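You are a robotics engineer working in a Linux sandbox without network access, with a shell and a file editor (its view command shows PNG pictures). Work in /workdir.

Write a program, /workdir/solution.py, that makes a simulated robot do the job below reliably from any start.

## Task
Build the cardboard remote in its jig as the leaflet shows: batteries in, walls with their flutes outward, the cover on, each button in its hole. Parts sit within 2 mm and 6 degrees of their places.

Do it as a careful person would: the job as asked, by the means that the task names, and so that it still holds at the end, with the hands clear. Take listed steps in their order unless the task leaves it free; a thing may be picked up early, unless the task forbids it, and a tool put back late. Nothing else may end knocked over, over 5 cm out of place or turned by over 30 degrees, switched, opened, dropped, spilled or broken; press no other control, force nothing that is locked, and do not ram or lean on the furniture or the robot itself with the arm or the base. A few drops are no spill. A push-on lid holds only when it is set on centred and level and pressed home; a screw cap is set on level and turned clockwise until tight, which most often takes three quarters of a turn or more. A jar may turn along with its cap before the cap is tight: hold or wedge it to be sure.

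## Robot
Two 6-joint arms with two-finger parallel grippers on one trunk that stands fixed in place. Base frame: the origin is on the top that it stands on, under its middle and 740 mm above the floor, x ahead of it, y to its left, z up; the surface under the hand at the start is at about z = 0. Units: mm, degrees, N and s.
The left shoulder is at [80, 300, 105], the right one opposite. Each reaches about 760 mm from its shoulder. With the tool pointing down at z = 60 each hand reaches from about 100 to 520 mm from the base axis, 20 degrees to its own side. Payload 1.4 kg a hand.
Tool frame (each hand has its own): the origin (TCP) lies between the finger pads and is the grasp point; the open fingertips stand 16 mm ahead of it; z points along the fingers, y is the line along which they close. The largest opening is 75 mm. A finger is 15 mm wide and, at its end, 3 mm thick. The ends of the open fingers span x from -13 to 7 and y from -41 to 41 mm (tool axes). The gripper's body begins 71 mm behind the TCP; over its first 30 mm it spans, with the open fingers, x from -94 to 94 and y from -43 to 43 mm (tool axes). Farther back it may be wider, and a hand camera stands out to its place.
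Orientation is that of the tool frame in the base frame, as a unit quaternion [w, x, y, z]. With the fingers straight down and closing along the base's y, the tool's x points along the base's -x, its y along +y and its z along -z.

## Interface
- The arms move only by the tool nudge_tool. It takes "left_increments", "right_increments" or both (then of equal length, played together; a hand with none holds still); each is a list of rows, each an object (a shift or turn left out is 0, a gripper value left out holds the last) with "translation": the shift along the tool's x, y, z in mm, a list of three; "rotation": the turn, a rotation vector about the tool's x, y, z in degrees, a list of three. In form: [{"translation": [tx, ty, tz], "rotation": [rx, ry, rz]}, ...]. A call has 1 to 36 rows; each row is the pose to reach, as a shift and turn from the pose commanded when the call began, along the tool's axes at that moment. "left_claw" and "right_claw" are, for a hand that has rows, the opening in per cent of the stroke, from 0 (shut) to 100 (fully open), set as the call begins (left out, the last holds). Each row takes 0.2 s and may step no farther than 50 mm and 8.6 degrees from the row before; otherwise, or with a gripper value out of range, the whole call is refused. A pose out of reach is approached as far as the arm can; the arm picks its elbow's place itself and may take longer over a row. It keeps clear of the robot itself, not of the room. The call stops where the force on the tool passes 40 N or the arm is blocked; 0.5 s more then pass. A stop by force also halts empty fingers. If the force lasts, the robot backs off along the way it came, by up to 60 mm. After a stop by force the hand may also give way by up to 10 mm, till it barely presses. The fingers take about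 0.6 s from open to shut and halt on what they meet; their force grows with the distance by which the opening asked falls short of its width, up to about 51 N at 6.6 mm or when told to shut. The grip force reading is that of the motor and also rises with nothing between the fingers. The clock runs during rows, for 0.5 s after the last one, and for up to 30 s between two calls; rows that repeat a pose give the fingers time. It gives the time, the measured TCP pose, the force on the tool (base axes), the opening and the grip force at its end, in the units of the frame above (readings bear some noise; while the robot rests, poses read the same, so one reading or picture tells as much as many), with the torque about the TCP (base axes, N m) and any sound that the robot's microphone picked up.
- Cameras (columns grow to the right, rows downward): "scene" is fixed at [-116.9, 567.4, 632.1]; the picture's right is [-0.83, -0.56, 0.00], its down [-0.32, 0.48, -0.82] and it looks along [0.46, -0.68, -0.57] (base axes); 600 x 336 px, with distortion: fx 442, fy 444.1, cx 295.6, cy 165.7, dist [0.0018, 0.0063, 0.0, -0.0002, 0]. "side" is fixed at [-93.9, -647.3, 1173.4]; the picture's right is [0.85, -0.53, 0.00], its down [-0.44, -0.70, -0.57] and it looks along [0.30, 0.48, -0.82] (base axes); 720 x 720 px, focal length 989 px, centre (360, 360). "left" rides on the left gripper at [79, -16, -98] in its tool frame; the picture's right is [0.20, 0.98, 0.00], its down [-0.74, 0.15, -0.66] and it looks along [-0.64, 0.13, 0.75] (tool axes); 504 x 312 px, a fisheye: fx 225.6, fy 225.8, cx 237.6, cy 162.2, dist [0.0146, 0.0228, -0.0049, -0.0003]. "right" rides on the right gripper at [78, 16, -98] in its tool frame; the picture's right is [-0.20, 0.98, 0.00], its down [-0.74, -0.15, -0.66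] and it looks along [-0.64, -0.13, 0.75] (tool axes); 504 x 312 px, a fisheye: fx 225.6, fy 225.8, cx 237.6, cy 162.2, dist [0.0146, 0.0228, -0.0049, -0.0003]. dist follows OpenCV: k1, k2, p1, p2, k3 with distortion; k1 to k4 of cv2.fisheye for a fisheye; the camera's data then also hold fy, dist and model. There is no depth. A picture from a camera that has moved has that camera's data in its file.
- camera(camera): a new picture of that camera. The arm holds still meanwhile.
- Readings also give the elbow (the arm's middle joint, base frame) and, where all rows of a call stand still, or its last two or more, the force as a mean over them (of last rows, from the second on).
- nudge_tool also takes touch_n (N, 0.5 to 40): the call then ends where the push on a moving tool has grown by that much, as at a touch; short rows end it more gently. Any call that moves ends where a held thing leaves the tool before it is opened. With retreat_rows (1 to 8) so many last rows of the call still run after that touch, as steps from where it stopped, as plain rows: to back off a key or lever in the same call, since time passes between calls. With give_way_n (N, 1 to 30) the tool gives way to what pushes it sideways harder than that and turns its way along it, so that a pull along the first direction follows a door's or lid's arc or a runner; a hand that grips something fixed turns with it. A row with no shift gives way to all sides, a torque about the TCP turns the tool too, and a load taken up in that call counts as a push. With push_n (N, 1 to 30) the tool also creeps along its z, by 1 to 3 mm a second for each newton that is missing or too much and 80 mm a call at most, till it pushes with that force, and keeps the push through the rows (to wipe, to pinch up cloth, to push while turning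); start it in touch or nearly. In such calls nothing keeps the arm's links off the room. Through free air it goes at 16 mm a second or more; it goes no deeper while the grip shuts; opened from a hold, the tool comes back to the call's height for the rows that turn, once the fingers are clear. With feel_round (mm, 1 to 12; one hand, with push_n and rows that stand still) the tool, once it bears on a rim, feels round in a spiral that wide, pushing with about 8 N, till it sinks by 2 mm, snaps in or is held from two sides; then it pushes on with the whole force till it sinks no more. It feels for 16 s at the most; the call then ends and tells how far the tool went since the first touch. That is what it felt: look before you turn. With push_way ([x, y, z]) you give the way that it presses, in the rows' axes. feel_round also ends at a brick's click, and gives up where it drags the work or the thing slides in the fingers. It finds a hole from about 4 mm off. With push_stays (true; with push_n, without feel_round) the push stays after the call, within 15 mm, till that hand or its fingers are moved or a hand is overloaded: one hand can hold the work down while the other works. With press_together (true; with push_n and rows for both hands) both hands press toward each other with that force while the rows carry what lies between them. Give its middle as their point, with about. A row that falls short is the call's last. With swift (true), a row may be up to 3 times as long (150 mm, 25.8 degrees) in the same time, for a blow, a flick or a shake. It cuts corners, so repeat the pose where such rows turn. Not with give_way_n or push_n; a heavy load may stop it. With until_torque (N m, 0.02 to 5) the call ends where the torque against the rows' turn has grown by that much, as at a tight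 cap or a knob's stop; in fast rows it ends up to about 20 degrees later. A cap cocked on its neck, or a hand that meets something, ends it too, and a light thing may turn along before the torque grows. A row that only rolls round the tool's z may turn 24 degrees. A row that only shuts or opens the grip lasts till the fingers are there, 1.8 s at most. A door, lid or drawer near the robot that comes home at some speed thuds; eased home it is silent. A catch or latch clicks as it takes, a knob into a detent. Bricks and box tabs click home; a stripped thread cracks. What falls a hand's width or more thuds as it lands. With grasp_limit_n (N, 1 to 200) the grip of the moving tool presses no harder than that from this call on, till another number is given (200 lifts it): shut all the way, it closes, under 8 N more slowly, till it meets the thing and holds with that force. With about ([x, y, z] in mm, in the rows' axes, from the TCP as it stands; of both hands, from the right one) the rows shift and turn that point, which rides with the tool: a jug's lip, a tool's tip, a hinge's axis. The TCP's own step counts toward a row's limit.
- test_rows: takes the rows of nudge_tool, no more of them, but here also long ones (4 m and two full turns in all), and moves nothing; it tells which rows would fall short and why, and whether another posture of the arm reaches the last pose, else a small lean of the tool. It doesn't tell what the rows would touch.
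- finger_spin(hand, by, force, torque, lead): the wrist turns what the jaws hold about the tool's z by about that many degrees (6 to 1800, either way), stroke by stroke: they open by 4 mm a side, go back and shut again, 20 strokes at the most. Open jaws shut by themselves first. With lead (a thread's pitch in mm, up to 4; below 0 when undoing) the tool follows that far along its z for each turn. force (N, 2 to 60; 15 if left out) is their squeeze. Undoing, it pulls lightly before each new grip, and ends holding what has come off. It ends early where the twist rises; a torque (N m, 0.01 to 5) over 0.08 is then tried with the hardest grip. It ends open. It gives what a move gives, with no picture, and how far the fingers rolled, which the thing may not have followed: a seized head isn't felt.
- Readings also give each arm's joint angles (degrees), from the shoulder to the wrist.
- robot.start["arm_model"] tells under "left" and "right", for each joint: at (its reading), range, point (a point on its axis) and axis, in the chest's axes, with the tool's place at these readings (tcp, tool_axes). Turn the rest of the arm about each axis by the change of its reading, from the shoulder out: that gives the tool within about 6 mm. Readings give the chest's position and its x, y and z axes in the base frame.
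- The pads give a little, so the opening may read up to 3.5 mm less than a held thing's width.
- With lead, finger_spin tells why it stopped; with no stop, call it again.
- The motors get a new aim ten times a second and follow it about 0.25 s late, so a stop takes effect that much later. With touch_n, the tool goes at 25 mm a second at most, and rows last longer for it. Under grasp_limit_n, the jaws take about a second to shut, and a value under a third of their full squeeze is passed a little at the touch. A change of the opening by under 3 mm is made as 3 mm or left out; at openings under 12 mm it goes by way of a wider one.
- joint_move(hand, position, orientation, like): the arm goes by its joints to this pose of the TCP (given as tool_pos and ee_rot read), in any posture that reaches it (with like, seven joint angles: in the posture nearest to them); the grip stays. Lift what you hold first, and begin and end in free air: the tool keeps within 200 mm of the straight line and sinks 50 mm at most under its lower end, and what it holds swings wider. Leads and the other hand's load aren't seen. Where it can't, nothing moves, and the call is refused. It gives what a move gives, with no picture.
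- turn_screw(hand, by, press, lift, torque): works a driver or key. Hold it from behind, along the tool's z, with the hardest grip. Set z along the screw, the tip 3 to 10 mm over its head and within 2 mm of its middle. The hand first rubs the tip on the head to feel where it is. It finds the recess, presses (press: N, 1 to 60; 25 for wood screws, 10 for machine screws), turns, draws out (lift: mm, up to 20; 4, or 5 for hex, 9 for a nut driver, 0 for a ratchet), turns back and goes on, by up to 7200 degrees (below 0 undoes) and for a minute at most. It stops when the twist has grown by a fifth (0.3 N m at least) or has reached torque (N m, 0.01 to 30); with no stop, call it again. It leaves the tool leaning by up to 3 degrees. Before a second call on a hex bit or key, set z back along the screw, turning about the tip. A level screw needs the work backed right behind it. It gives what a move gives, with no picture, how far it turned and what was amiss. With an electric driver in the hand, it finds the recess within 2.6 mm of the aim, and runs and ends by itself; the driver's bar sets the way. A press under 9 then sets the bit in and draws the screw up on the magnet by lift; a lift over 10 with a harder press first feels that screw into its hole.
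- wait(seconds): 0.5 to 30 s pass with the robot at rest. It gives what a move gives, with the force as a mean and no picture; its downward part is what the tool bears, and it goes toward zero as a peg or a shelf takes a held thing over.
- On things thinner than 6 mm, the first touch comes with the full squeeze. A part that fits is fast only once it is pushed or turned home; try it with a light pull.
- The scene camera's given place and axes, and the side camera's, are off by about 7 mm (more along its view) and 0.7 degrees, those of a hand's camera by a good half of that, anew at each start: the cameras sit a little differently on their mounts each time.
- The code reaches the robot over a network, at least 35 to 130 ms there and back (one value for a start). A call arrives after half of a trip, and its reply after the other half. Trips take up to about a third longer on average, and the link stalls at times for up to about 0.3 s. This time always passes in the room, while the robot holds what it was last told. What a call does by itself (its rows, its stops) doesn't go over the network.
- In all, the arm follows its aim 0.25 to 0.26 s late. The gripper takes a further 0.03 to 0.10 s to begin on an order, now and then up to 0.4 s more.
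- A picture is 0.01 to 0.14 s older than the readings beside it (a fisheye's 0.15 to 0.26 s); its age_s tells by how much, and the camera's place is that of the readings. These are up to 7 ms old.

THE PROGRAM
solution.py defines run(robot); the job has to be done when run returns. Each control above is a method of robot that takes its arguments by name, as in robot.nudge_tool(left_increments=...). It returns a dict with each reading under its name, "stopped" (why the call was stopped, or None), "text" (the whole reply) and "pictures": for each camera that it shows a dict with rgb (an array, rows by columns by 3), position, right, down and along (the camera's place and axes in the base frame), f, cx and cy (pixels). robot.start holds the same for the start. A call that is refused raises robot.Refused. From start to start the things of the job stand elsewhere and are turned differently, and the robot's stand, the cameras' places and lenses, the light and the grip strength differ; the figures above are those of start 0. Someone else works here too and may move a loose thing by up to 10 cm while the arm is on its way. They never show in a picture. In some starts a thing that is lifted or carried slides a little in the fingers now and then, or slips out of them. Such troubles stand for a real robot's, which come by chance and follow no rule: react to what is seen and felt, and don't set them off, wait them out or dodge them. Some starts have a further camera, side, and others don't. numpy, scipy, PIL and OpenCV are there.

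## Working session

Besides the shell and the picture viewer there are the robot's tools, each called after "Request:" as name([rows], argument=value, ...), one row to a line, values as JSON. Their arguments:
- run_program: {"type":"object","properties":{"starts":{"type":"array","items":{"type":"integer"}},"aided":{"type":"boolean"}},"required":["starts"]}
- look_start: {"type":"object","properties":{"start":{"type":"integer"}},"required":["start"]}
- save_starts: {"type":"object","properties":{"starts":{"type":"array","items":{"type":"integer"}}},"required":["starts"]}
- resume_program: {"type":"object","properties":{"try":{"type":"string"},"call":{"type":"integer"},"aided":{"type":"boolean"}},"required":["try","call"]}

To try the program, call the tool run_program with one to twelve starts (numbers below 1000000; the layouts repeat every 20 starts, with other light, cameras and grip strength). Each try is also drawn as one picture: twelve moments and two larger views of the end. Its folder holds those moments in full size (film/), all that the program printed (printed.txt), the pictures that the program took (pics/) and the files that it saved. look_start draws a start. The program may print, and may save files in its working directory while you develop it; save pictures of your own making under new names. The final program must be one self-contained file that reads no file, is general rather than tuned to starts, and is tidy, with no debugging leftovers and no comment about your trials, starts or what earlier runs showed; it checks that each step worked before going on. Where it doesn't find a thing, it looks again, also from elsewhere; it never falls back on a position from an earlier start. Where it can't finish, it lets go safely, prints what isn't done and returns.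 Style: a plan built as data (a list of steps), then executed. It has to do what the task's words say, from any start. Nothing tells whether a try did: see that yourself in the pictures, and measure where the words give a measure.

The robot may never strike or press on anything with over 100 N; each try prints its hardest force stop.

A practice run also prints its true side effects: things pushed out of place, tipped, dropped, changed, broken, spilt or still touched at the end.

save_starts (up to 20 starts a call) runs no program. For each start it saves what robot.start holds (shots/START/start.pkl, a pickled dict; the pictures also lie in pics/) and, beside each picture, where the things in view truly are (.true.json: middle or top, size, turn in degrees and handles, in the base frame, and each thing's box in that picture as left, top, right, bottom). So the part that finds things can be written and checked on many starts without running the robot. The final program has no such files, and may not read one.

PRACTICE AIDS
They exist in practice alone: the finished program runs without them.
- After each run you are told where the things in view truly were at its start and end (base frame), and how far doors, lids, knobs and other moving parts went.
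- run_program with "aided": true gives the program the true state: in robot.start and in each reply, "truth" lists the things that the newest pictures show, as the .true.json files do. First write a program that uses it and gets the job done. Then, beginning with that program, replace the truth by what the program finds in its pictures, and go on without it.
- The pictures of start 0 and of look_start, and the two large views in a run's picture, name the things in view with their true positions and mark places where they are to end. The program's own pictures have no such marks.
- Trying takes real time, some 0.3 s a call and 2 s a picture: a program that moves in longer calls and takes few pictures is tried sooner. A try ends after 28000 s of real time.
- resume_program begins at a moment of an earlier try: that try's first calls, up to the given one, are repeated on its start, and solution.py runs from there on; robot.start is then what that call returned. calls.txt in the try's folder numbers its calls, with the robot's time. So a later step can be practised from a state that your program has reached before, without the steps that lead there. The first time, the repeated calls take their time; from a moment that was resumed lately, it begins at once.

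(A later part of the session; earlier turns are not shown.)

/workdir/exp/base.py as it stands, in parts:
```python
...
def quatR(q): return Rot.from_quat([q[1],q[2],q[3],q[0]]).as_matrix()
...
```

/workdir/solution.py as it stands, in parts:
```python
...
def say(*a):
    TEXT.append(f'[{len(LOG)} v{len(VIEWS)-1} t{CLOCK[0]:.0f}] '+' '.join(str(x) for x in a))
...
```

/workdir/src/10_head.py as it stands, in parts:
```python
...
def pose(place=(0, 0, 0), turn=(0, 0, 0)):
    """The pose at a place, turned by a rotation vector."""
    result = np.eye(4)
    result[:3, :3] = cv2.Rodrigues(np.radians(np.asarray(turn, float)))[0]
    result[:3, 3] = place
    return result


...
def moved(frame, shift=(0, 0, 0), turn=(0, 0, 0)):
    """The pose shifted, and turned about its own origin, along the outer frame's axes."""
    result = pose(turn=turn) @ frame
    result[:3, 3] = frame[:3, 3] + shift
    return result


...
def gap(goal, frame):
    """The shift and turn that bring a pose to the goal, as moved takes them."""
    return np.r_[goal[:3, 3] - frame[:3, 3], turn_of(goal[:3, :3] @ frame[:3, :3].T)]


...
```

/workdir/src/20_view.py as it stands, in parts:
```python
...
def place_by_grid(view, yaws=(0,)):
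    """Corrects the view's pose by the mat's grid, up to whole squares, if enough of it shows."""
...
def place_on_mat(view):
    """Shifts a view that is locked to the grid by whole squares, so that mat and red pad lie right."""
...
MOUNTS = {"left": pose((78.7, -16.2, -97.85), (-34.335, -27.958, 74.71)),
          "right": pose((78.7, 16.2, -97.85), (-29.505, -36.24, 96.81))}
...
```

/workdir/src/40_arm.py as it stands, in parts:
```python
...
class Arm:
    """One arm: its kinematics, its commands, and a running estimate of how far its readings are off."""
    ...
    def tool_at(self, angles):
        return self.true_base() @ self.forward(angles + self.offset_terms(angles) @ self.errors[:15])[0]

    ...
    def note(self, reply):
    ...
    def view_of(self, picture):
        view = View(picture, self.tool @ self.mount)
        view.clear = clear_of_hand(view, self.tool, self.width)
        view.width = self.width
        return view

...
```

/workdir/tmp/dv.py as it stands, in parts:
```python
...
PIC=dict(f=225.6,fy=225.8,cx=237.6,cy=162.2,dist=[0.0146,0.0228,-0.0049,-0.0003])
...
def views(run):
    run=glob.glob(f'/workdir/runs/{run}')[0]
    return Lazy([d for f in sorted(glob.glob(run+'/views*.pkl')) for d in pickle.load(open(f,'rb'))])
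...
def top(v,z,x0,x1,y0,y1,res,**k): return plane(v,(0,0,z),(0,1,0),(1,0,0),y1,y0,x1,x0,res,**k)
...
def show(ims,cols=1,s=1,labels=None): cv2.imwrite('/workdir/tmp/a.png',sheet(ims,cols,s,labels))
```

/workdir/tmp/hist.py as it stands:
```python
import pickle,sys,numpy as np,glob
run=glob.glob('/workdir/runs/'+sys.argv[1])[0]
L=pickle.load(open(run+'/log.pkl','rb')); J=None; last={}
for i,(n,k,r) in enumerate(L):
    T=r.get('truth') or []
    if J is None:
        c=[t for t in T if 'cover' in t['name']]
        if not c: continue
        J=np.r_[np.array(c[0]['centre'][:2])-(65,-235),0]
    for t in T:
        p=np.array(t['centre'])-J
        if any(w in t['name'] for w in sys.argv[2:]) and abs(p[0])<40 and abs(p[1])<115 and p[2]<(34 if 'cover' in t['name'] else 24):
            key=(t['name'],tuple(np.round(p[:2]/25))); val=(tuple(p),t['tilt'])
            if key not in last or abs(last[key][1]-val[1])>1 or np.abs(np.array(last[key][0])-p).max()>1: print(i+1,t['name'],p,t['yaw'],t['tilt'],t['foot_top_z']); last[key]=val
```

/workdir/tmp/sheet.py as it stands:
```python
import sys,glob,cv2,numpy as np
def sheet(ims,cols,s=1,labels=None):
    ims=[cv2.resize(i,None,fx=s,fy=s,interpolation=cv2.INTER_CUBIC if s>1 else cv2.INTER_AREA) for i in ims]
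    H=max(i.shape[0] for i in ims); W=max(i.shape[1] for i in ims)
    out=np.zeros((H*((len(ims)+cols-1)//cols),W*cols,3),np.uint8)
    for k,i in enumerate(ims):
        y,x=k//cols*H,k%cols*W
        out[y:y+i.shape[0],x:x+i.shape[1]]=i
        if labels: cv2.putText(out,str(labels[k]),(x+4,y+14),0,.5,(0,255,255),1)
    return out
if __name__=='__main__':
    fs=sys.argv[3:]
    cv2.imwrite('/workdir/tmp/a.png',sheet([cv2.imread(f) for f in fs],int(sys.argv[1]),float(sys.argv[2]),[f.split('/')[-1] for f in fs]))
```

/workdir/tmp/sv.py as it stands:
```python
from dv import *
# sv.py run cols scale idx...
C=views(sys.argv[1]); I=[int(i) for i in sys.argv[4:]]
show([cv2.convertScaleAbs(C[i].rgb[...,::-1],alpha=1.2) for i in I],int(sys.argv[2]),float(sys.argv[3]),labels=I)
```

View /workdir/tmp/a.png

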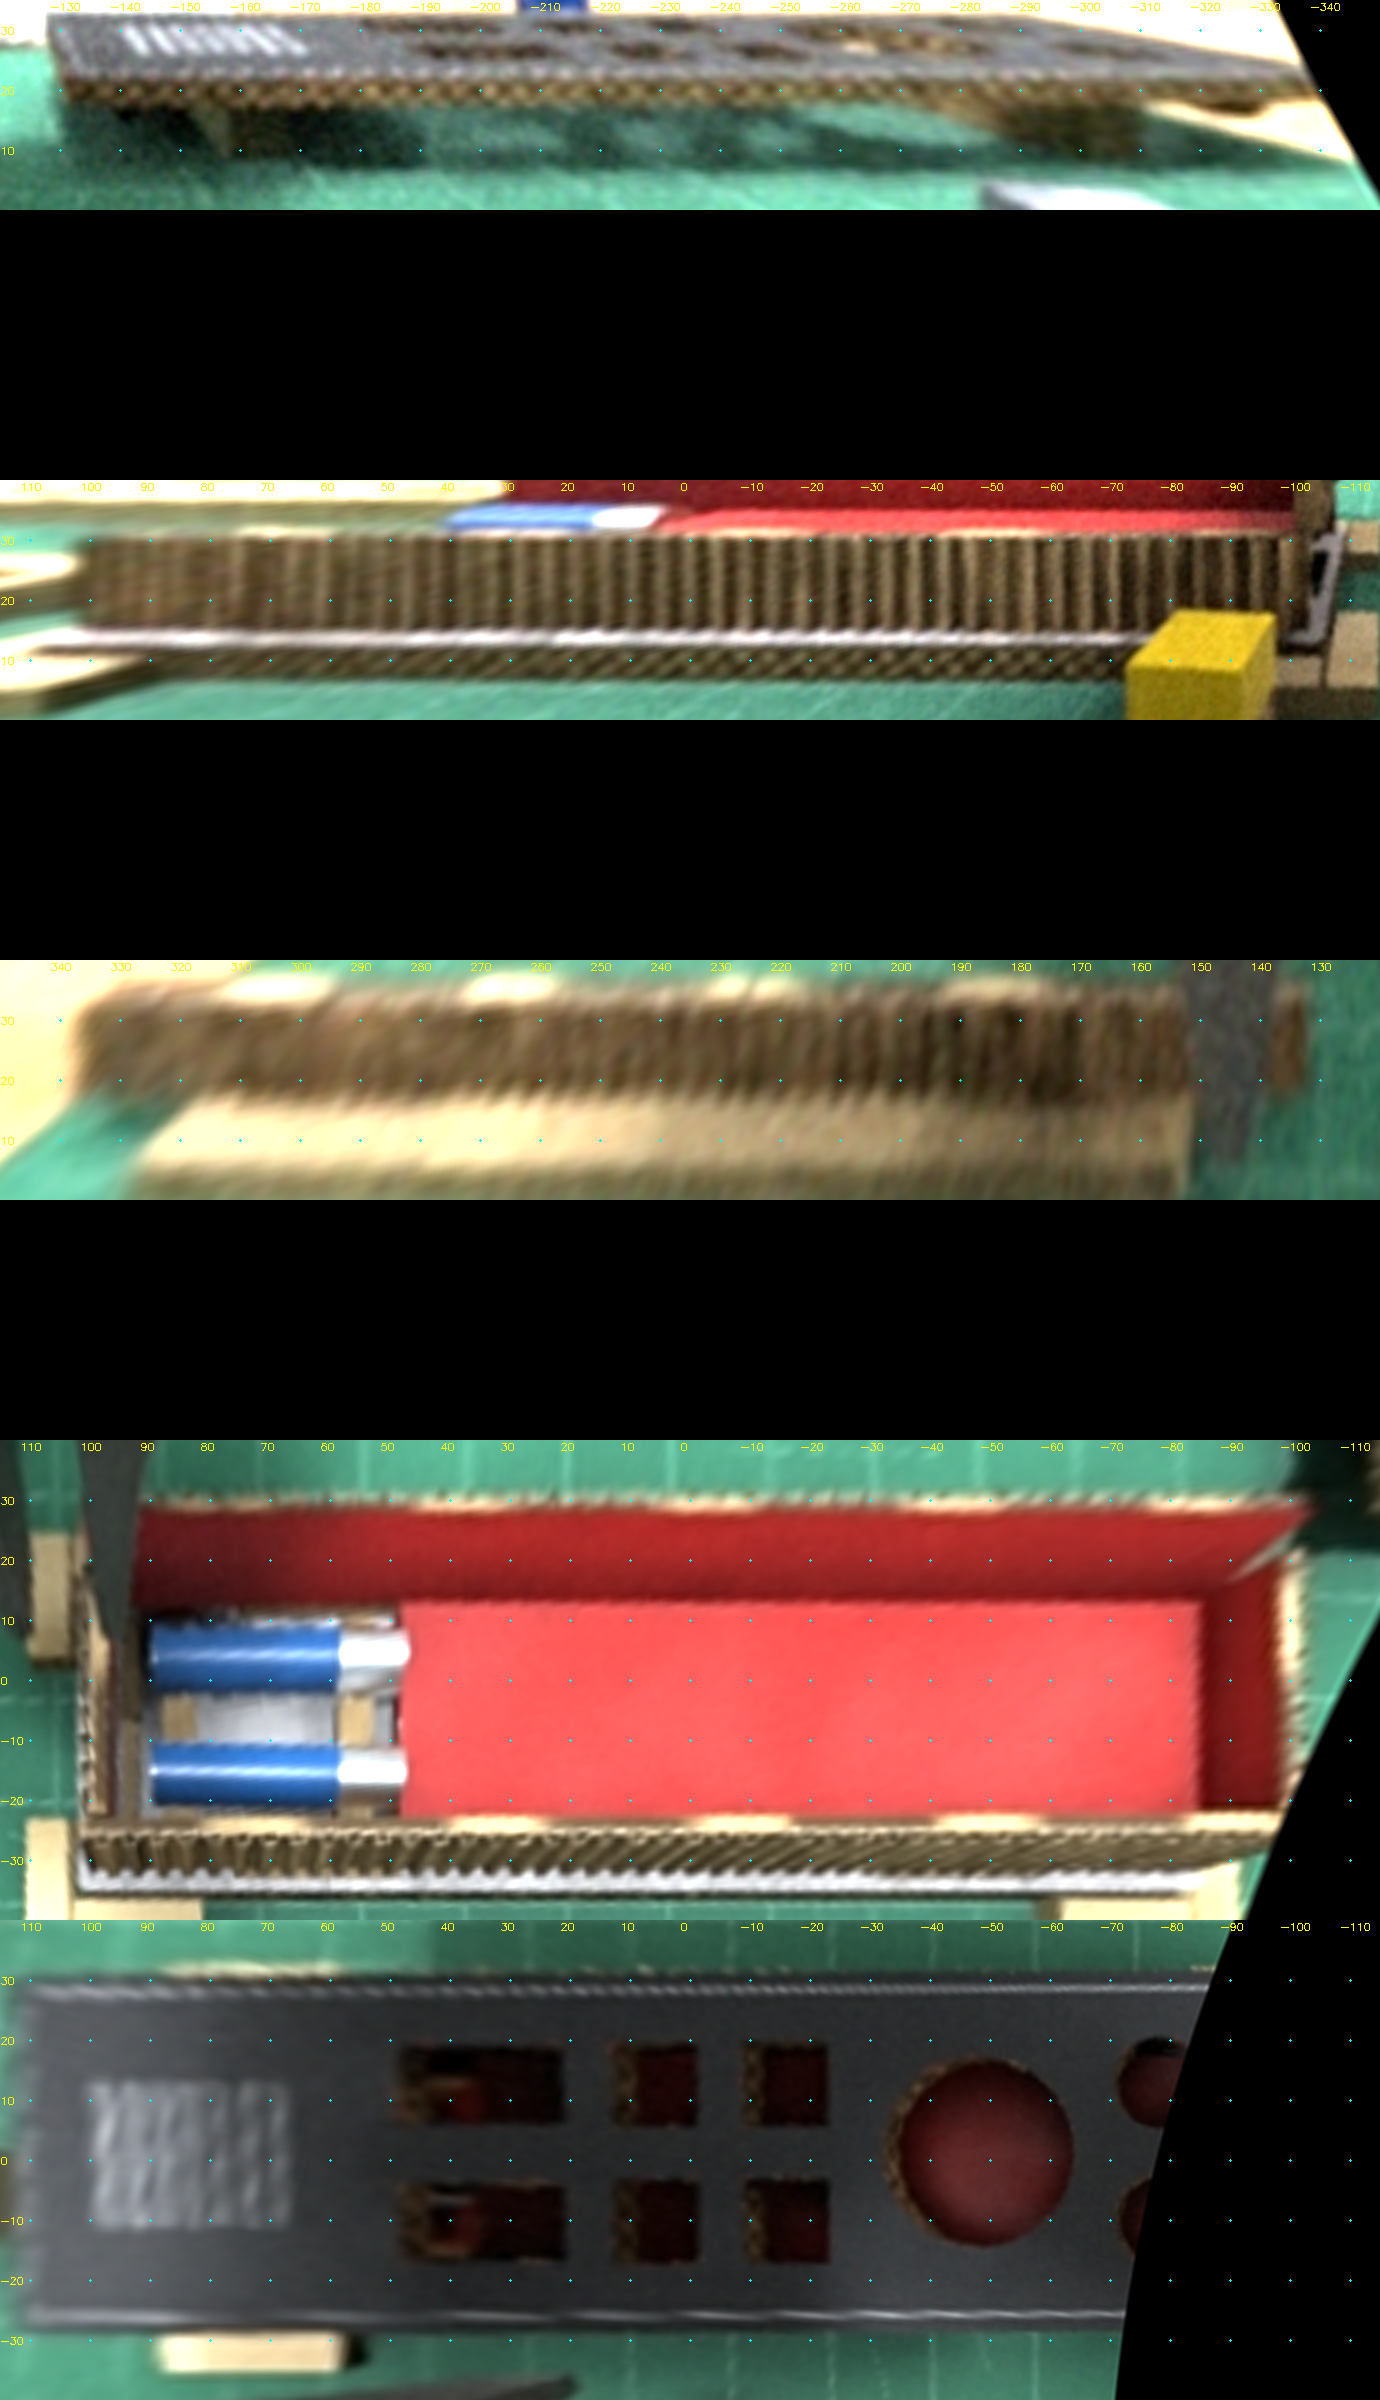

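```bash
cd /workdir
cat > tmp/t16.py <<'E'
from dv import *
for run in ('009_start9','009_start0','009_start2'):
    D=views(run).D; txt=open(glob.glob('runs/'+run)[0]+'/say.txt').read().split('\n')
    tag={int(l.split()[1][1:]):l.split()[3] for l in txt if ' err ' in l}
    for h in('left','right'):
        for tg in (('survey','over'),('at','hover')):
            E=np.array([d['angles']-d['aim'] for i,d in enumerate(D) if d['hand']==h and tag[i] in tg])
            print(run,h,tg,len(E),'mean',E.mean(0),'sd',E.std(0),'p10',np.percentile(E,10,0),'p90',np.percentile(E,90,0))
E
python tmp/t16.py; cat runs/004_start22/solution.py | tail -40; cat tmp/t3.py tmp/t4.py | head -40
```

```text
009_start9 left ('survey', 'over') 13 mean [ 0.02 -0.6   0.61 -0.12 -0.08 -0.06] sd [0.36 0.38 0.43 0.38 0.27 0.45] p10 [-0.38 -0.83  0.25 -0.54 -0.35 -0.52] p90 [ 0.44 -0.44  1.    0.31  0.27  0.58]
009_start9 left ('at', 'hover') 14 mean [-0.01 -0.14  0.12 -0.   -0.05 -0.02] sd [0.09 0.29 0.19 0.23 0.14 0.07] p10 [-0.13 -0.6  -0.03 -0.16 -0.16 -0.11] p90 [0.07 0.06 0.34 0.12 0.1  0.07]
009_start9 right ('survey', 'over') 15 mean [-0.05 -0.4   0.38 -0.07 -0.1  -0.05] sd [0.34 0.54 0.5  0.41 0.25 0.44] p10 [-0.43 -0.83 -0.43 -0.54 -0.41 -0.55] p90 [0.37 0.31 0.83 0.52 0.22 0.54]
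009_start9 right ('at', 'hover') 18 mean [ 0.08 -0.14  0.08  0.1   0.04 -0.02] sd [0.07 0.28 0.21 0.21 0.12 0.11] p10 [ 0.01 -0.28 -0.12 -0.15 -0.08 -0.17] p90 [0.19 0.13 0.42 0.32 0.23 0.13]
009_start0 left ('survey', 'over') 12 mean [-0.02 -0.51  0.53 -0.14 -0.07 -0.04] sd [0.27 0.35 0.42 0.33 0.33 0.33] p10 [-0.32 -0.81 -0.08 -0.48 -0.53 -0.3 ] p90 [ 0.35 -0.17  1.03  0.36  0.33  0.53]
009_start0 left ('at', 'hover') 12 mean [ 0.07 -0.12  0.28 -0.16  0.08 -0.01] sd [0.08 0.15 0.22 0.16 0.18 0.1 ] p10 [-0.06 -0.27 -0.01 -0.39 -0.07 -0.14] p90 [0.16 0.05 0.63 0.05 0.18 0.14]
009_start0 right ('survey', 'over') 16 mean [-0.05 -0.42  0.36 -0.12 -0.01 -0.12] sd [0.28 0.5  0.41 0.32 0.22 0.5 ] p10 [-0.37 -0.74 -0.18 -0.52 -0.28 -0.68] p90 [0.26 0.26 0.81 0.29 0.23 0.55]
009_start0 right ('at', 'hover') 20 mean [-0.   -0.25  0.02  0.21  0.1  -0.05] sd [0.07 0.42 0.37 0.47 0.29 0.15] p10 [-0.09 -0.92 -0.53 -0.19 -0.08 -0.2 ] p90 [0.08 0.13 0.4  0.87 0.44 0.12]
009_start2 left ('survey', 'over') 16 mean [-0.01 -0.43  0.33 -0.03 -0.03 -0.13] sd [0.27 0.41 0.35 0.22 0.32 0.39] p10 [-0.28 -0.75  0.03 -0.28 -0.43 -0.43] p90 [ 0.36 -0.24  0.66  0.25  0.39  0.47]
009_start2 left ('at', 'hover') 20 mean [ 0.09 -0.02 -0.02  0.07  0.05  0.  ] sd [0.07 0.16 0.24 0.21 0.08 0.09] p10 [ 0.02 -0.24 -0.22 -0.14 -0.03 -0.1 ] p90 [0.19 0.16 0.22 0.35 0.14 0.14]
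009_start2 right ('survey', 'over') 12 mean [-0.1  -0.39  0.28  0.03 -0.03  0.02] sd [0.32 0.48 0.5  0.34 0.26 0.42] p10 [-0.38 -0.72 -0.39 -0.24 -0.38 -0.51] p90 [0.38 0.27 0.71 0.36 0.31 0.53]
009_start2 right ('at', 'hover') 12 mean [ 0.03  0.05  0.03  0.05  0.06 -0.01] sd [0.08 0.16 0.28 0.25 0.07 0.09] p10 [-0.06 -0.15 -0.31 -0.21  0.   -0.11] p90 [0.17 0.21 0.18 0.36 0.17 0.08]
    def __init__(s,m,chest=(0,0,105.)):
        s.q0=np.array(m['at'])[JI]; s.rng=np.array(m['range'])[JI]
        s.P=np.array(m['point'])[JI]+chest; A=np.array(m['axis'])[JI]; s.A=A/np.linalg.norm(A,axis=1)[:,None]
        s.p=np.array(m['tcp'])+chest; s.R=Rot.from_matrix(np.array(m['tool_axes']).T).as_matrix()
    def fk(s,q,jac=False):
        Rs=Rot.from_rotvec(s.A*np.radians(q-s.q0)[:,None]).as_matrix()
        R=np.eye(3); t=np.zeros(3); A=[]; P=[]
        for i in range(6):
            A.append(R@s.A[i]); P.append(R@s.P[i]+t)
            t=t+R@(s.P[i]-Rs[i]@s.P[i]); R=R@Rs[i]
        p=R@s.p+t
        if not jac: return p,R@s.R
        A=np.array(A); return p,R@s.R,np.vstack([np.radians(np.cross(A,p-np.array(P))).T,A.T])
    def ik(s,p,R,q):
        q=np.array(q,float)
        for _ in range(40):
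            p1,R1,J=s.fk(q,True); e=np.r_[p-p1,Rot.from_matrix(R@R1.T).as_rotvec(degrees=True)]
            if np.abs(e).max()<1e-4: break
            d=np.linalg.solve(J.T@J+1e-4*np.eye(6),J.T@e); q+=d*min(1,20/np.abs(d).max())
        return q
def run(robot):
    b=Bot(robot); h='left'; K=Kin(robot.start['arm_model'][h]); rng=np.random.default_rng(0)
    try:
        b.go(h,[380,90,60],ori(-90))
        q0=K.ik(*b.cmd[h],K.q0+[0,0,0,0,0,-50])
        seq=list(np.arange(0,1.51,.15))+list(np.arange(1.35,-1.51,-.15))+list(np.arange(-1.35,.61,.15))
        for i,a in enumerate(seq):
            b.play(h,[K.fk(q0+a*np.array([1,1,-1,1,1,1]))])
            if i%3==0: b.call('camera',camera=h)
        for kind in range(4):
            for rep in range(5):
                q1=q0+rng.normal(size=6)*[2,1,1,2,2,2]; b.play(h,[K.fk(q1)]*2)
                if kind==0: am=[0,0]
                if kind==1: am=[(-1)**i*1.0*(1-i/12) for i in range(13)]
                if kind==2: am=[(-1)**(i//2)*0.9*(1-(i//2)/12) for i in range(26)]
                if kind==3: am=[(-1)**i*1.2*(1-i/34) for i in range(35)]
                b.play(h,[K.fk(q0+a*np.array([1,1,-1,1,1,1])) for a in am]); b.call('camera',camera=h)
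        for i in range(4): b.call('wait',seconds=5)
    finally:
        b.save()
import sys,time; sys.path.insert(0,'exp'); sys.path.insert(0,'tmp'); from vis import *; from sheet import sheet
cams=pickle.load(open('tmp/cams3.pkl','rb'))
def ortho(c,x0,x1,y0,y1,z,res,J=(384,50),tick=10):
    im=c.ortho(x0+J[0],x1+J[0],y0+J[1],y1+J[1],z,res)[...,::-1].copy()
    for y in range(int(np.ceil(y0/tick))*tick,y1,tick):
        u=int(round((y1-y)/res)); cv2.line(im,(u,0),(u,8),(0,255,255)); cv2.putText(im,str(y),(u-10,20),0,.35,(0,255,255))
        for x in range(int(np.ceil(x0/tick))*tick,x1,tick): cv2.circle(im,(u,int(round((x1-x)/res))),1,(255,255,0),-1)
    for x in range(int(np.ceil(x0/tick))*tick,x1,tick):
        v=int(round((x1-x)/res)); cv2.line(im,(0,v),(8,v),(0,255,255)); cv2.putText(im,str(x),(10,v+4),0,.35,(0,255,255))
    return im
if __name__=='__main__':
    cv2.imwrite('tmp/a.png',np.vstack([ortho(cams[10],-45,45,-125,125,12,1/6),ortho(cams[14],-45,45,-125,125,12,1/6),ortho(cams[19],25,115,-365,-115,24,1/6)]))
import sys; sys.path.insert(0,'exp'); from base import *
np.set_printoptions(precision=2,suppress=True,linewidth=200)
log=pickle.load(open('runs/003_start2/log.pkl','rb'))
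for h in ('left','right'):
    K=Kin(log[0][2]['arm_model'][h])
    for n,k,r in log:
        if n=='nudge_tool':
            q=np.array(r[h+'_joint angles'])[JI]; p,R,J=K.fk(q,True)
            qr=K.ik(np.array(r[h+'_tool_pos']),quatR(r[h+'_ee_rot']),q); qc=K.ik(*k['cmd'][h],q)
            tau=J[:3].T@np.array(r[h+'_ft_force'])*57.3e-3+J[3:].T@np.array(r[h+'_wrist_torque'])
            if h+'_increments' in k: print(h[0],'dq',qr-q,'cmd-q',qc-qr,'tau',tau)
            else: print(h[0],r['t'],r[h+'_tool_pos'],r[h+'_ft_force'])
```

```bash
cd /workdir && cat > tmp/t17.py <<'E'
import sys; sys.path.insert(0,'exp'); from base import *
np.set_printoptions(precision=2,suppress=True,linewidth=200)
log=pickle.load(open('runs/004_start22/log.pkl','rb')); h='left'
K=Kin(log[0][2]['arm_model'][h]); q0=None; n_=0
for n,k,r in log:
    if n=='nudge_tool':
        q=np.array(r[h+'_joint angles'])[JI]; p,R,J=K.fk(q,True)
        qr=K.ik(np.array(r[h+'_tool_pos']),quatR(r[h+'_ee_rot']),q); qc=K.ik(*k['cmd'][h],q)
        if q0 is None: q0=qc
        tau=J[:3].T@np.array(r[h+'_ft_force'])*57.3e-3+J[3:].T@np.array(r[h+'_wrist_torque'])
        n_+=1
        if n_<48 or n_%2==0: print(n_,'u',qc-q0,'q',qr-q0,'tau',tau)
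E
python tmp/t17.py
```

```text
1 u [0. 0. 0. 0. 0. 0.] q [-0.31 -0.33 -0.34  0.98 -0.66  0.34] tau [-0.26  0.68  1.73  1.29 -0.04  0.23]
2 u [ 0.  0. -0.  0.  0.  0.] q [-0.29 -0.32 -0.36  0.99 -0.66  0.35] tau [-0.36  0.57  1.65  1.3  -0.01  0.23]
3 u [ 0.15  0.15 -0.15  0.15  0.15  0.15] q [-0.24 -0.31 -0.39  1.01 -0.66  0.4 ] tau [-0.15  0.4   1.32  1.07 -0.07  0.21]
4 u [ 0.3  0.3 -0.3  0.3  0.3  0.3] q [-0.24 -0.2  -0.56  1.17 -0.64  0.41] tau [-0.27  0.28  0.97  0.81  0.01  0.17]
5 u [ 0.45  0.45 -0.45  0.45  0.45  0.45] q [-0.03 -0.06 -0.62  1.08 -0.42  0.45] tau [-0.71  0.65  1.91  1.47  0.09  0.19]
6 u [ 0.6  0.6 -0.6  0.6  0.6  0.6] q [ 0.08 -0.16 -0.47  0.9  -0.43  0.48] tau [-0.32  0.4   0.79  0.5   0.03  0.07]
7 u [ 0.75  0.75 -0.75  0.75  0.75  0.75] q [ 0.17 -0.15 -0.48  0.91 -0.43  0.49] tau [-0.4   0.32  1.19  0.98  0.08  0.13]
8 u [ 0.9  0.9 -0.9  0.9  0.9  0.9] q [ 0.45  0.53 -1.07  1.35 -0.03  0.61] tau [-0.42  0.35  1.38  1.12  0.05  0.09]
9 u [ 1.05  1.05 -1.05  1.05  1.05  1.05] q [ 0.6   0.55 -0.97  1.22  0.08  0.76] tau [-0.09  0.53  1.67  1.29 -0.13  0.17]
10 u [ 1.2  1.2 -1.2  1.2  1.2  1.2] q [ 0.64  0.59 -1.3   1.4  -0.04  0.72] tau [-0.54 -0.21 -0.01  0.16  0.23 -0.09]
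11 u [ 1.35  1.35 -1.35  1.35  1.35  1.35] q [ 1.    0.74 -1.27  1.52  0.44  0.84] tau [-0.42  0.72  1.39  0.88  0.    0.08]
12 u [ 1.5  1.5 -1.5  1.5  1.5  1.5] q [ 1.04  0.77 -1.31  1.54  0.44  0.88] tau [-0.06  0.84  1.64  1.04 -0.2   0.18]
13 u [ 1.35  1.35 -1.35  1.35  1.35  1.35] q [ 1.01  0.86 -1.39  1.52  0.44  0.85] tau [-0.33  0.98  1.99  1.33 -0.02  0.15]
14 u [ 1.2  1.2 -1.2  1.2  1.2  1.2] q [ 1.02  0.88 -1.42  1.53  0.44  0.87] tau [-0.25  0.67  1.73  1.26 -0.1   0.16]
15 u [ 1.05  1.05 -1.05  1.05  1.05  1.05] q [ 0.94  0.93 -1.5   1.56  0.44  0.95] tau [ 0.07  0.18  0.83  0.7  -0.07  0.09]
16 u [ 0.9  0.9 -0.9  0.9  0.9  0.9] q [ 0.86  0.95 -1.53  1.57  0.44  1.03] tau [-0.16  0.09  0.43  0.36  0.04  0.1 ]
17 u [ 0.75  0.75 -0.75  0.75  0.75  0.75] q [ 0.82  0.91 -1.54  1.62  0.44  0.99] tau [ 0.02 -0.26 -0.1   0.07  0.01  0.02]
18 u [ 0.6  0.6 -0.6  0.6  0.6  0.6] q [ 0.7   0.86 -1.5   1.3   0.3   0.86] tau [ 0.08 -0.26 -0.76 -0.59  0.03 -0.06]
19 u [ 0.45  0.45 -0.45  0.45  0.45  0.45] q [ 0.68  0.86 -1.5   1.3   0.3   0.84] tau [ 0.33 -0.67 -1.12 -0.67 -0.04 -0.05]
20 u [ 0.3  0.3 -0.3  0.3  0.3  0.3] q [ 0.25  0.81 -1.35  1.23 -0.04  0.57] tau [ 0.46 -0.38 -0.69 -0.41 -0.08 -0.05]
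21 u [ 0.15  0.15 -0.15  0.15  0.15  0.15] q [ 0.24  0.83 -1.38  1.24 -0.04  0.56] tau [ 0.27 -0.51 -0.69 -0.32 -0.02 -0.02]
22 u [ 0. -0.  0. -0.  0. -0.] q [ 0.19  0.91 -1.48  1.39 -0.03  0.51] tau [ 0.07  0.01 -0.13 -0.11  0.01 -0.01]
23 u [-0.15 -0.15  0.15 -0.15 -0.15 -0.15] q [-0.24  0.88 -1.52  1.16 -0.52  0.24] tau [ 0.12 -0.35 -1.06 -0.81  0.06 -0.07]
24 u [-0.3 -0.3  0.3 -0.3 -0.3 -0.3] q [-0.25  0.86 -1.49  1.15 -0.52  0.23] tau [ 0.18 -0.23 -1.04 -0.88 -0.   -0.09]
25 u [-0.45 -0.45  0.45 -0.45 -0.45 -0.45] q [-0.37  0.54 -0.61  0.48 -0.53 -0.21] tau [ 0.12 -0.25 -1.46 -1.25  0.05 -0.14]
26 u [-0.6 -0.6  0.6 -0.6 -0.6 -0.6] q [-0.48  0.47 -0.39  0.23 -0.66 -0.16] tau [ 0.43 -0.09 -1.41 -1.34 -0.13 -0.13]
27 u [-0.75 -0.75  0.75 -0.75 -0.75 -0.75] q [-0.6   0.49 -0.42  0.24 -0.65 -0.19] tau [ 0.76 -0.41 -1.5  -1.22 -0.22 -0.09]
28 u [-0.9 -0.9  0.9 -0.9 -0.9 -0.9] q [-0.78  0.02  0.06 -0.19 -0.94 -0.29] tau [ 0.01 -0.22 -0.57 -0.41  0.08 -0.01]
29 u [-1.05 -1.05  1.05 -1.05 -1.05 -1.05] q [-0.9   0.05  0.04 -0.2  -0.94 -0.41] tau [ 0.31 -0.16 -1.01 -0.89 -0.05 -0.06]
30 u [-1.2 -1.2  1.2 -1.2 -1.2 -1.2] q [-0.98  0.07  0.   -0.19 -0.94 -0.33] tau [ 0.15 -0.23 -1.2  -1.05 -0.01 -0.1 ]
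31 u [-1.35 -1.35  1.35 -1.35 -1.35 -1.35] q [-1.16 -0.56  0.7  -0.79 -1.24 -0.83] tau [ 0.1  -0.59 -1.4  -0.97  0.08 -0.11]
32 u [-1.5 -1.5  1.5 -1.5 -1.5 -1.5] q [-1.53 -0.49  0.63 -0.7  -1.81 -1.03] tau [ 0.5  -0.19 -0.53 -0.41 -0.14 -0.01]
33 u [-1.35 -1.35  1.35 -1.35 -1.35 -1.35] q [-1.55 -0.49  0.6  -0.67 -1.81 -1.05] tau [ 0.35 -0.09 -0.49 -0.46 -0.1  -0.03]
34 u [-1.2 -1.2  1.2 -1.2 -1.2 -1.2] q [-1.54 -0.42  0.54 -0.56 -1.8  -1.04] tau [ 0.12  0.91  1.2   0.55 -0.14  0.15]
35 u [-1.05 -1.05  1.05 -1.05 -1.05 -1.05] q [-1.42 -0.49  0.66 -0.62 -1.8  -1.09] tau [ 0.18  0.1  -0.1  -0.18 -0.1   0.03]
36 u [-0.9 -0.9  0.9 -0.9 -0.9 -0.9] q [-1.24 -0.46  0.61 -0.39 -1.65 -1.08] tau [ 0.09  0.7   0.99  0.46 -0.14  0.08]
37 u [-0.75 -0.75  0.75 -0.75 -0.75 -0.75] q [-1.25 -0.54  0.72 -0.53 -1.67 -1.08] tau [-0.24  0.08  0.24  0.19  0.09 -0.03]
38 u [-0.6 -0.6  0.6 -0.6 -0.6 -0.6] q [-1.06 -0.51  0.54 -0.28 -1.54 -1.06] tau [-0.15  0.09 -0.02 -0.08  0.08 -0.1 ]
39 u [-0.45 -0.45  0.45 -0.45 -0.45 -0.45] q [-0.89 -0.5   0.48 -0.24 -1.54 -0.89] tau [-0.31  0.48  0.81  0.47  0.08  0.  ]
40 u [-0.3 -0.3  0.3 -0.3 -0.3 -0.3] q [-0.73 -0.55  0.3   0.07 -1.29 -0.89] tau [-0.2   0.06  0.98  0.92  0.02  0.07]
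41 u [-0.15 -0.15  0.15 -0.15 -0.15 -0.15] q [-0.65 -0.54  0.22  0.03 -1.31 -0.81] tau [-0.29  0.86  1.68  1.07 -0.06  0.11]
42 u [ 0. -0.  0. -0. -0. -0.] q [-0.52 -0.54  0.22 -0.01 -1.08 -0.36] tau [-0.25  0.48  1.22  0.88 -0.02  0.07]
43 u [ 0.15  0.15 -0.15  0.15  0.15  0.15] q [-0.19 -0.12 -0.51  0.59 -0.7  -0.19] tau [-0.33  0.95  2.16  1.51 -0.07  0.18]
44 u [ 0.3  0.3 -0.3  0.3  0.3  0.3] q [-0.09 -0.06 -0.55  0.58 -0.7  -0.09] tau [-0.06 -0.36  0.81  1.07  0.    0.1 ]
45 u [ 0.45  0.45 -0.45  0.45  0.45  0.45] q [-0.06 -0.06 -0.58  0.6  -0.7  -0.06] tau [-0.2   0.44  1.4   1.1  -0.03  0.16]
46 u [ 0.6  0.6 -0.6  0.6  0.6  0.6] q [ 0.1  -0.09 -0.53  0.58 -0.7   0.1 ] tau [-0.33 -0.    0.92  0.92  0.04  0.13]
47 u [ 0.25 -0.13  0.64  0.21 -1.07  0.72] q [-0.02 -0.03 -0.56  0.85 -1.35  0.38] tau [-0.13  0.13  0.22  0.1   0.07 -0.02]
48 u [-0.  0. -0.  0. -0. -0.] q [-0.18 -0.06 -0.54  0.73 -1.14  0.15] tau [ 0.45  0.11  0.65  0.61 -0.27  0.11]
50 u [-0. -0.  0. -0. -0. -0.] q [ 0.03  0.58 -0.87 -0.05 -1.08  0.19] tau [ 0.3  -0.56 -1.3  -0.93 -0.06 -0.12]
52 u [ 0. -0.  0. -0. -0. -0.] q [-0.35  0.68 -1.21  0.29 -0.84 -0.02] tau [ 0.05 -0.35 -1.44 -1.2   0.06 -0.19]
54 u [ 0.  0. -0.  0.  0.  0.] q [-0.08  0.58 -1.04  1.14 -0.85  0.24] tau [ 0.23  0.34  0.65  0.45 -0.18  0.09]
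56 u [ 0. -0.  0. -0. -0. -0.] q [ 0.08  0.65 -1.07  0.62 -0.78  0.24] tau [ 0.31 -0.38 -1.58 -1.35 -0.02 -0.15]
58 u [-0. -0.  0. -0. -0. -0.] q [-0.28  0.64 -0.79  0.68 -0.63  0.05] tau [ 0.15  0.18 -0.2  -0.34 -0.06 -0.04]
60 u [-0. -0.  0. -0. -0. -0.] q [-0.23  0.46 -0.33  0.4  -0.52 -0.07] tau [-0.16  0.77  0.31 -0.22  0.01 -0.02]
62 u [-0. -0.  0. -0. -0. -0.] q [-0.28  0.51 -0.6   0.61 -0.52 -0.12] tau [-0.01  0.09  0.13  0.07 -0.01 -0.  ]
64 u [ 0. -0.  0. -0. -0. -0.] q [-0.19  0.67 -0.72  0.59 -0.63 -0.03] tau [ 0.13 -0.19 -0.89 -0.77 -0.01 -0.13]
66 u [-0. -0.  0. -0. -0. -0.] q [-0.23  0.56 -0.59  0.57 -0.63 -0.15] tau [-0.18 -0.21 -0.62 -0.46  0.13 -0.13]
68 u [-0. -0.  0. -0. -0. -0.] q [-0.2   0.13 -0.53  0.58 -0.56 -0.12] tau [-0.12  0.01  0.16  0.14  0.06  0.03]
70 u [-0. -0.  0. -0. -0. -0.] q [-0.13  0.4  -0.61  0.38 -0.44  0.03] tau [ 0.01  0.14 -0.04 -0.15 -0.02 -0.02]
72 u [-0. -0.  0. -0. -0. -0.] q [-0.25  0.28 -0.48  0.62 -0.64 -0.09] tau [ 0.01  0.14  0.38  0.27 -0.01  0.05]
74 u [-0. -0.  0. -0. -0. -0.] q [-0.26  0.57 -0.74  0.82 -0.62  0.06] tau [-0.23  0.3   0.54  0.32  0.08  0.04]
76 u [-0. -0.  0. -0. -0. -0.] q [-0.19  0.39 -0.93  0.95 -0.53 -0.11] tau [ 0.12  0.41  0.74  0.46 -0.11  0.13]
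78 u [-0. -0.  0. -0. -0. -0.] q [-0.24  0.5  -0.8   0.84 -0.63 -0.08] tau [ 0.23  0.38  0.22 -0.02 -0.13  0.  ]
80 u [-0. -0.  0. -0. -0. -0.] q [-0.15  0.37 -0.67  0.58 -0.43  0.01] tau [-0.09 -0.03  0.38  0.41  0.02  0.04]
82 u [ 0. -0.  0. -0. -0. -0.] q [-0.12  0.37 -0.74  0.65 -0.43  0.04] tau [ 0.08 -0.03  0.21  0.24 -0.03  0.02]
84 u [-0. -0.  0. -0. -0. -0.] q [-0.13  0.25 -0.66  0.7  -0.54 -0.05] tau [-0.21  0.28  0.17 -0.01  0.07 -0.02]
86 u [-0. -0.  0. -0. -0. -0.] q [-0.11  0.29 -0.65  0.65 -0.54 -0.03] tau [-0.14 -0.1   0.23  0.33  0.06  0.  ]
```

```bash
cd /workdir && cat > tmp/t18.py <<'E'
from dv import *
for run in ('009_start9','009_start2'):
    D=views(run).D; R=glob.glob('runs/'+run)[0]; txt=open(R+'/say.txt').read().split('\n'); L=pickle.load(open(R+'/log.pkl','rb'))
    tag={int(l.split()[1][1:]):l.split()[3] for l in txt if ' err ' in l}
    for h in('left','right'):
        for par in (0,1):
            E=np.array([d['angles']-d['aim'] for i,d in enumerate(D) if d['hand']==h and tag[i] in ('at','hover') and L[d['call']-2][1][h+'_increments']%2==par])
            if len(E): print(run,h,par,len(E),'med',np.median(E,0),'mad',1.5*np.median(np.abs(E-np.median(E,0)),0))
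print(L[40])
E
python tmp/t18.py | cut -c1-1500
```

```text
009_start9 left 0 9 med [-0.05 -0.07  0.08 -0.06 -0.03 -0.07] mad [0.13 0.15 0.12 0.16 0.18 0.08]
009_start9 left 1 5 med [-0.01  0.04  0.07 -0.09 -0.04  0.03] mad [0.04 0.15 0.15 0.1  0.05 0.07]
009_start9 right 0 9 med [ 0.12 -0.09  0.03  0.06  0.06  0.07] mad [0.09 0.13 0.13 0.07 0.18 0.12]
009_start9 right 1 9 med [ 0.04 -0.1   0.01  0.08  0.02 -0.05] mad [0.04 0.17 0.28 0.31 0.11 0.11]
009_start2 left 0 15 med [ 0.08  0.03 -0.02  0.08  0.03  0.01] mad [0.06 0.16 0.21 0.18 0.09 0.14]
009_start2 left 1 5 med [ 0.05 -0.04  0.13 -0.14  0.04 -0.03] mad [0.06 0.07 0.14 0.21 0.05 0.04]
009_start2 right 0 5 med [ 0.01 -0.09  0.04  0.04  0.07  0.  ] mad [0.13 0.1  0.1  0.14 0.04 0.09]
009_start2 right 1 7 med [ 0.02  0.15 -0.01  0.03  0.01 -0.05] mad [0.04 0.05 0.23 0.36 0.04 0.06]
('nudge_tool', {'grasp_limit_n': 15, 'left_claw': 0.0, 'left_increments': 5}, {'stopped': None, 't': 58.5, 'left_tool_pos': [322.5, 213.6, 27.5], 'left_ee_rot': [0.009, 0.696, 0.718, -0.008], 'left_ft_force': [1.9, -1.3, -0.3], 'left_mean force': [1.53, -0.65, 0.21], 'left_wrist_torque': [-0.01, 0.03, -0.03], 'left_gripper_width': 9.6, 'left_grip_force': 19.6, 'left_joint angles': [25.6, 8.4, 0.0, 118.0, 52.8, 88.7, -62.6], 'left_elbow': [113.0, 275.1, 366.1], 'right_tool_pos': [226.4, -342.9, 107.3], 'right_ee_rot': [-0.014, 0.004, 1.0, -0.004], 'right_ft_force': [1.6, 0.3, 0.5], 'right_mean force': [1.91, 0.14, 0.44], 'right_wrist_torque': [-0.03, 0.0, -0.03], 'right_gripper_width': 0.0, 'right_grip_force': 40.9, 'right_joint angles': [-11.0, -11.1, 0.0, 118.9, 73.6, 90.8, -10.5], 'right_elbow': [29.9, -294.0, 363.9], "left joints allow a turn about the tool's z of": [50.0, -190.0], 'chest position': [0.0, 0.1, 105.0], 'chest axes': [[1.0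, 0.0, 0.0], [0.0, 1.0, 0.0], [0.0, 0.0, 1.0]], 'truth': [{'name': 'long wall', 'centre': [449.0, 280.0, 21.0], 'size': [205.0, 4.0, 22.0], 'yaw': 90.0, 'tilt': 0, 'foot_top_z': [10.0, 32.0]}, {'name': 'long wall', 'centre': [384.0, 280.0, 21.0], 'size': [205.0, 4.0, 22.0], 'yaw': -90.0, 'tilt': 0, 'foot_top_z': [10.0, 32.0]}, {'name': 'short wall', 'centre': [304.0, 295.0, 21.0], 'size': [43.0, 4.0, 22.0], 'yaw': 0.0, 'tilt': 0, 'foot_top_z': [10.0, 32.0]}, {'name': 'short wall', 'centre': [304.0, 355.0, 21.0], 'size': [43.0, 4.0, 22.0], '
```

```bash
cd /workdir && ls runs/009_start0/pics | head -12; cat > tmp/t19.py <<'E'
from dv import *
import json
L=pickle.load(open('runs/009_start0/log.pkl','rb'))
class R: pass
r=R(); r.start=pickle.load(open('shots/0/start.pkl','rb'))
arm=Arm(r,'right'); arm.note(L[3][2]); arm.mount=moved(MOUNTS['right'],(2.3,.58,-1.63),(-.18,.09,-.4))
arm.base=pose((-340,-50,0)); arm.tool=arm.tool_at(arm.angles)
f=sorted(glob.glob('runs/009_start0/pics/*right.png')); print(f[:3])
ims=[]
for g in f[:3]:
    v=arm.view_of(dict(PIC,rgb=cv2.imread(g)[...,::-1])); f0=v.frame; place_by_grid(v); print(gap(v.frame,f0),v.on_grid); print(place_on_mat(v),gap(v.frame,f0))
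    ims.append(top(v,8,-260,200,-420,200,1.2,tick=50))
show(ims,3)
E
python tmp/t19.py
```

```text
000_left.json
000_left.png
000_right.json
000_right.png
000_scene.json
000_scene.png
000_side.json
000_side.png
003_right.json
003_right.png
005_right.json
005_right.png
['runs/009_start0/pics/000_right.png', 'runs/009_start0/pics/003_right.png', 'runs/009_start0/pics/005_right.png']
[0. 0. 0. 0. 0. 0.] False
True [220. 180.   0.   0.   0.   0.]
[11.21 28.15  2.96  2.12  2.92 -5.16] True
True [-48.79 108.15   2.96   2.12   2.92  -5.16]
[10.9  26.77  3.04  2.07  2.72 -4.54] True
True [-49.1  106.77   3.04   2.07   2.72  -4.54]
```

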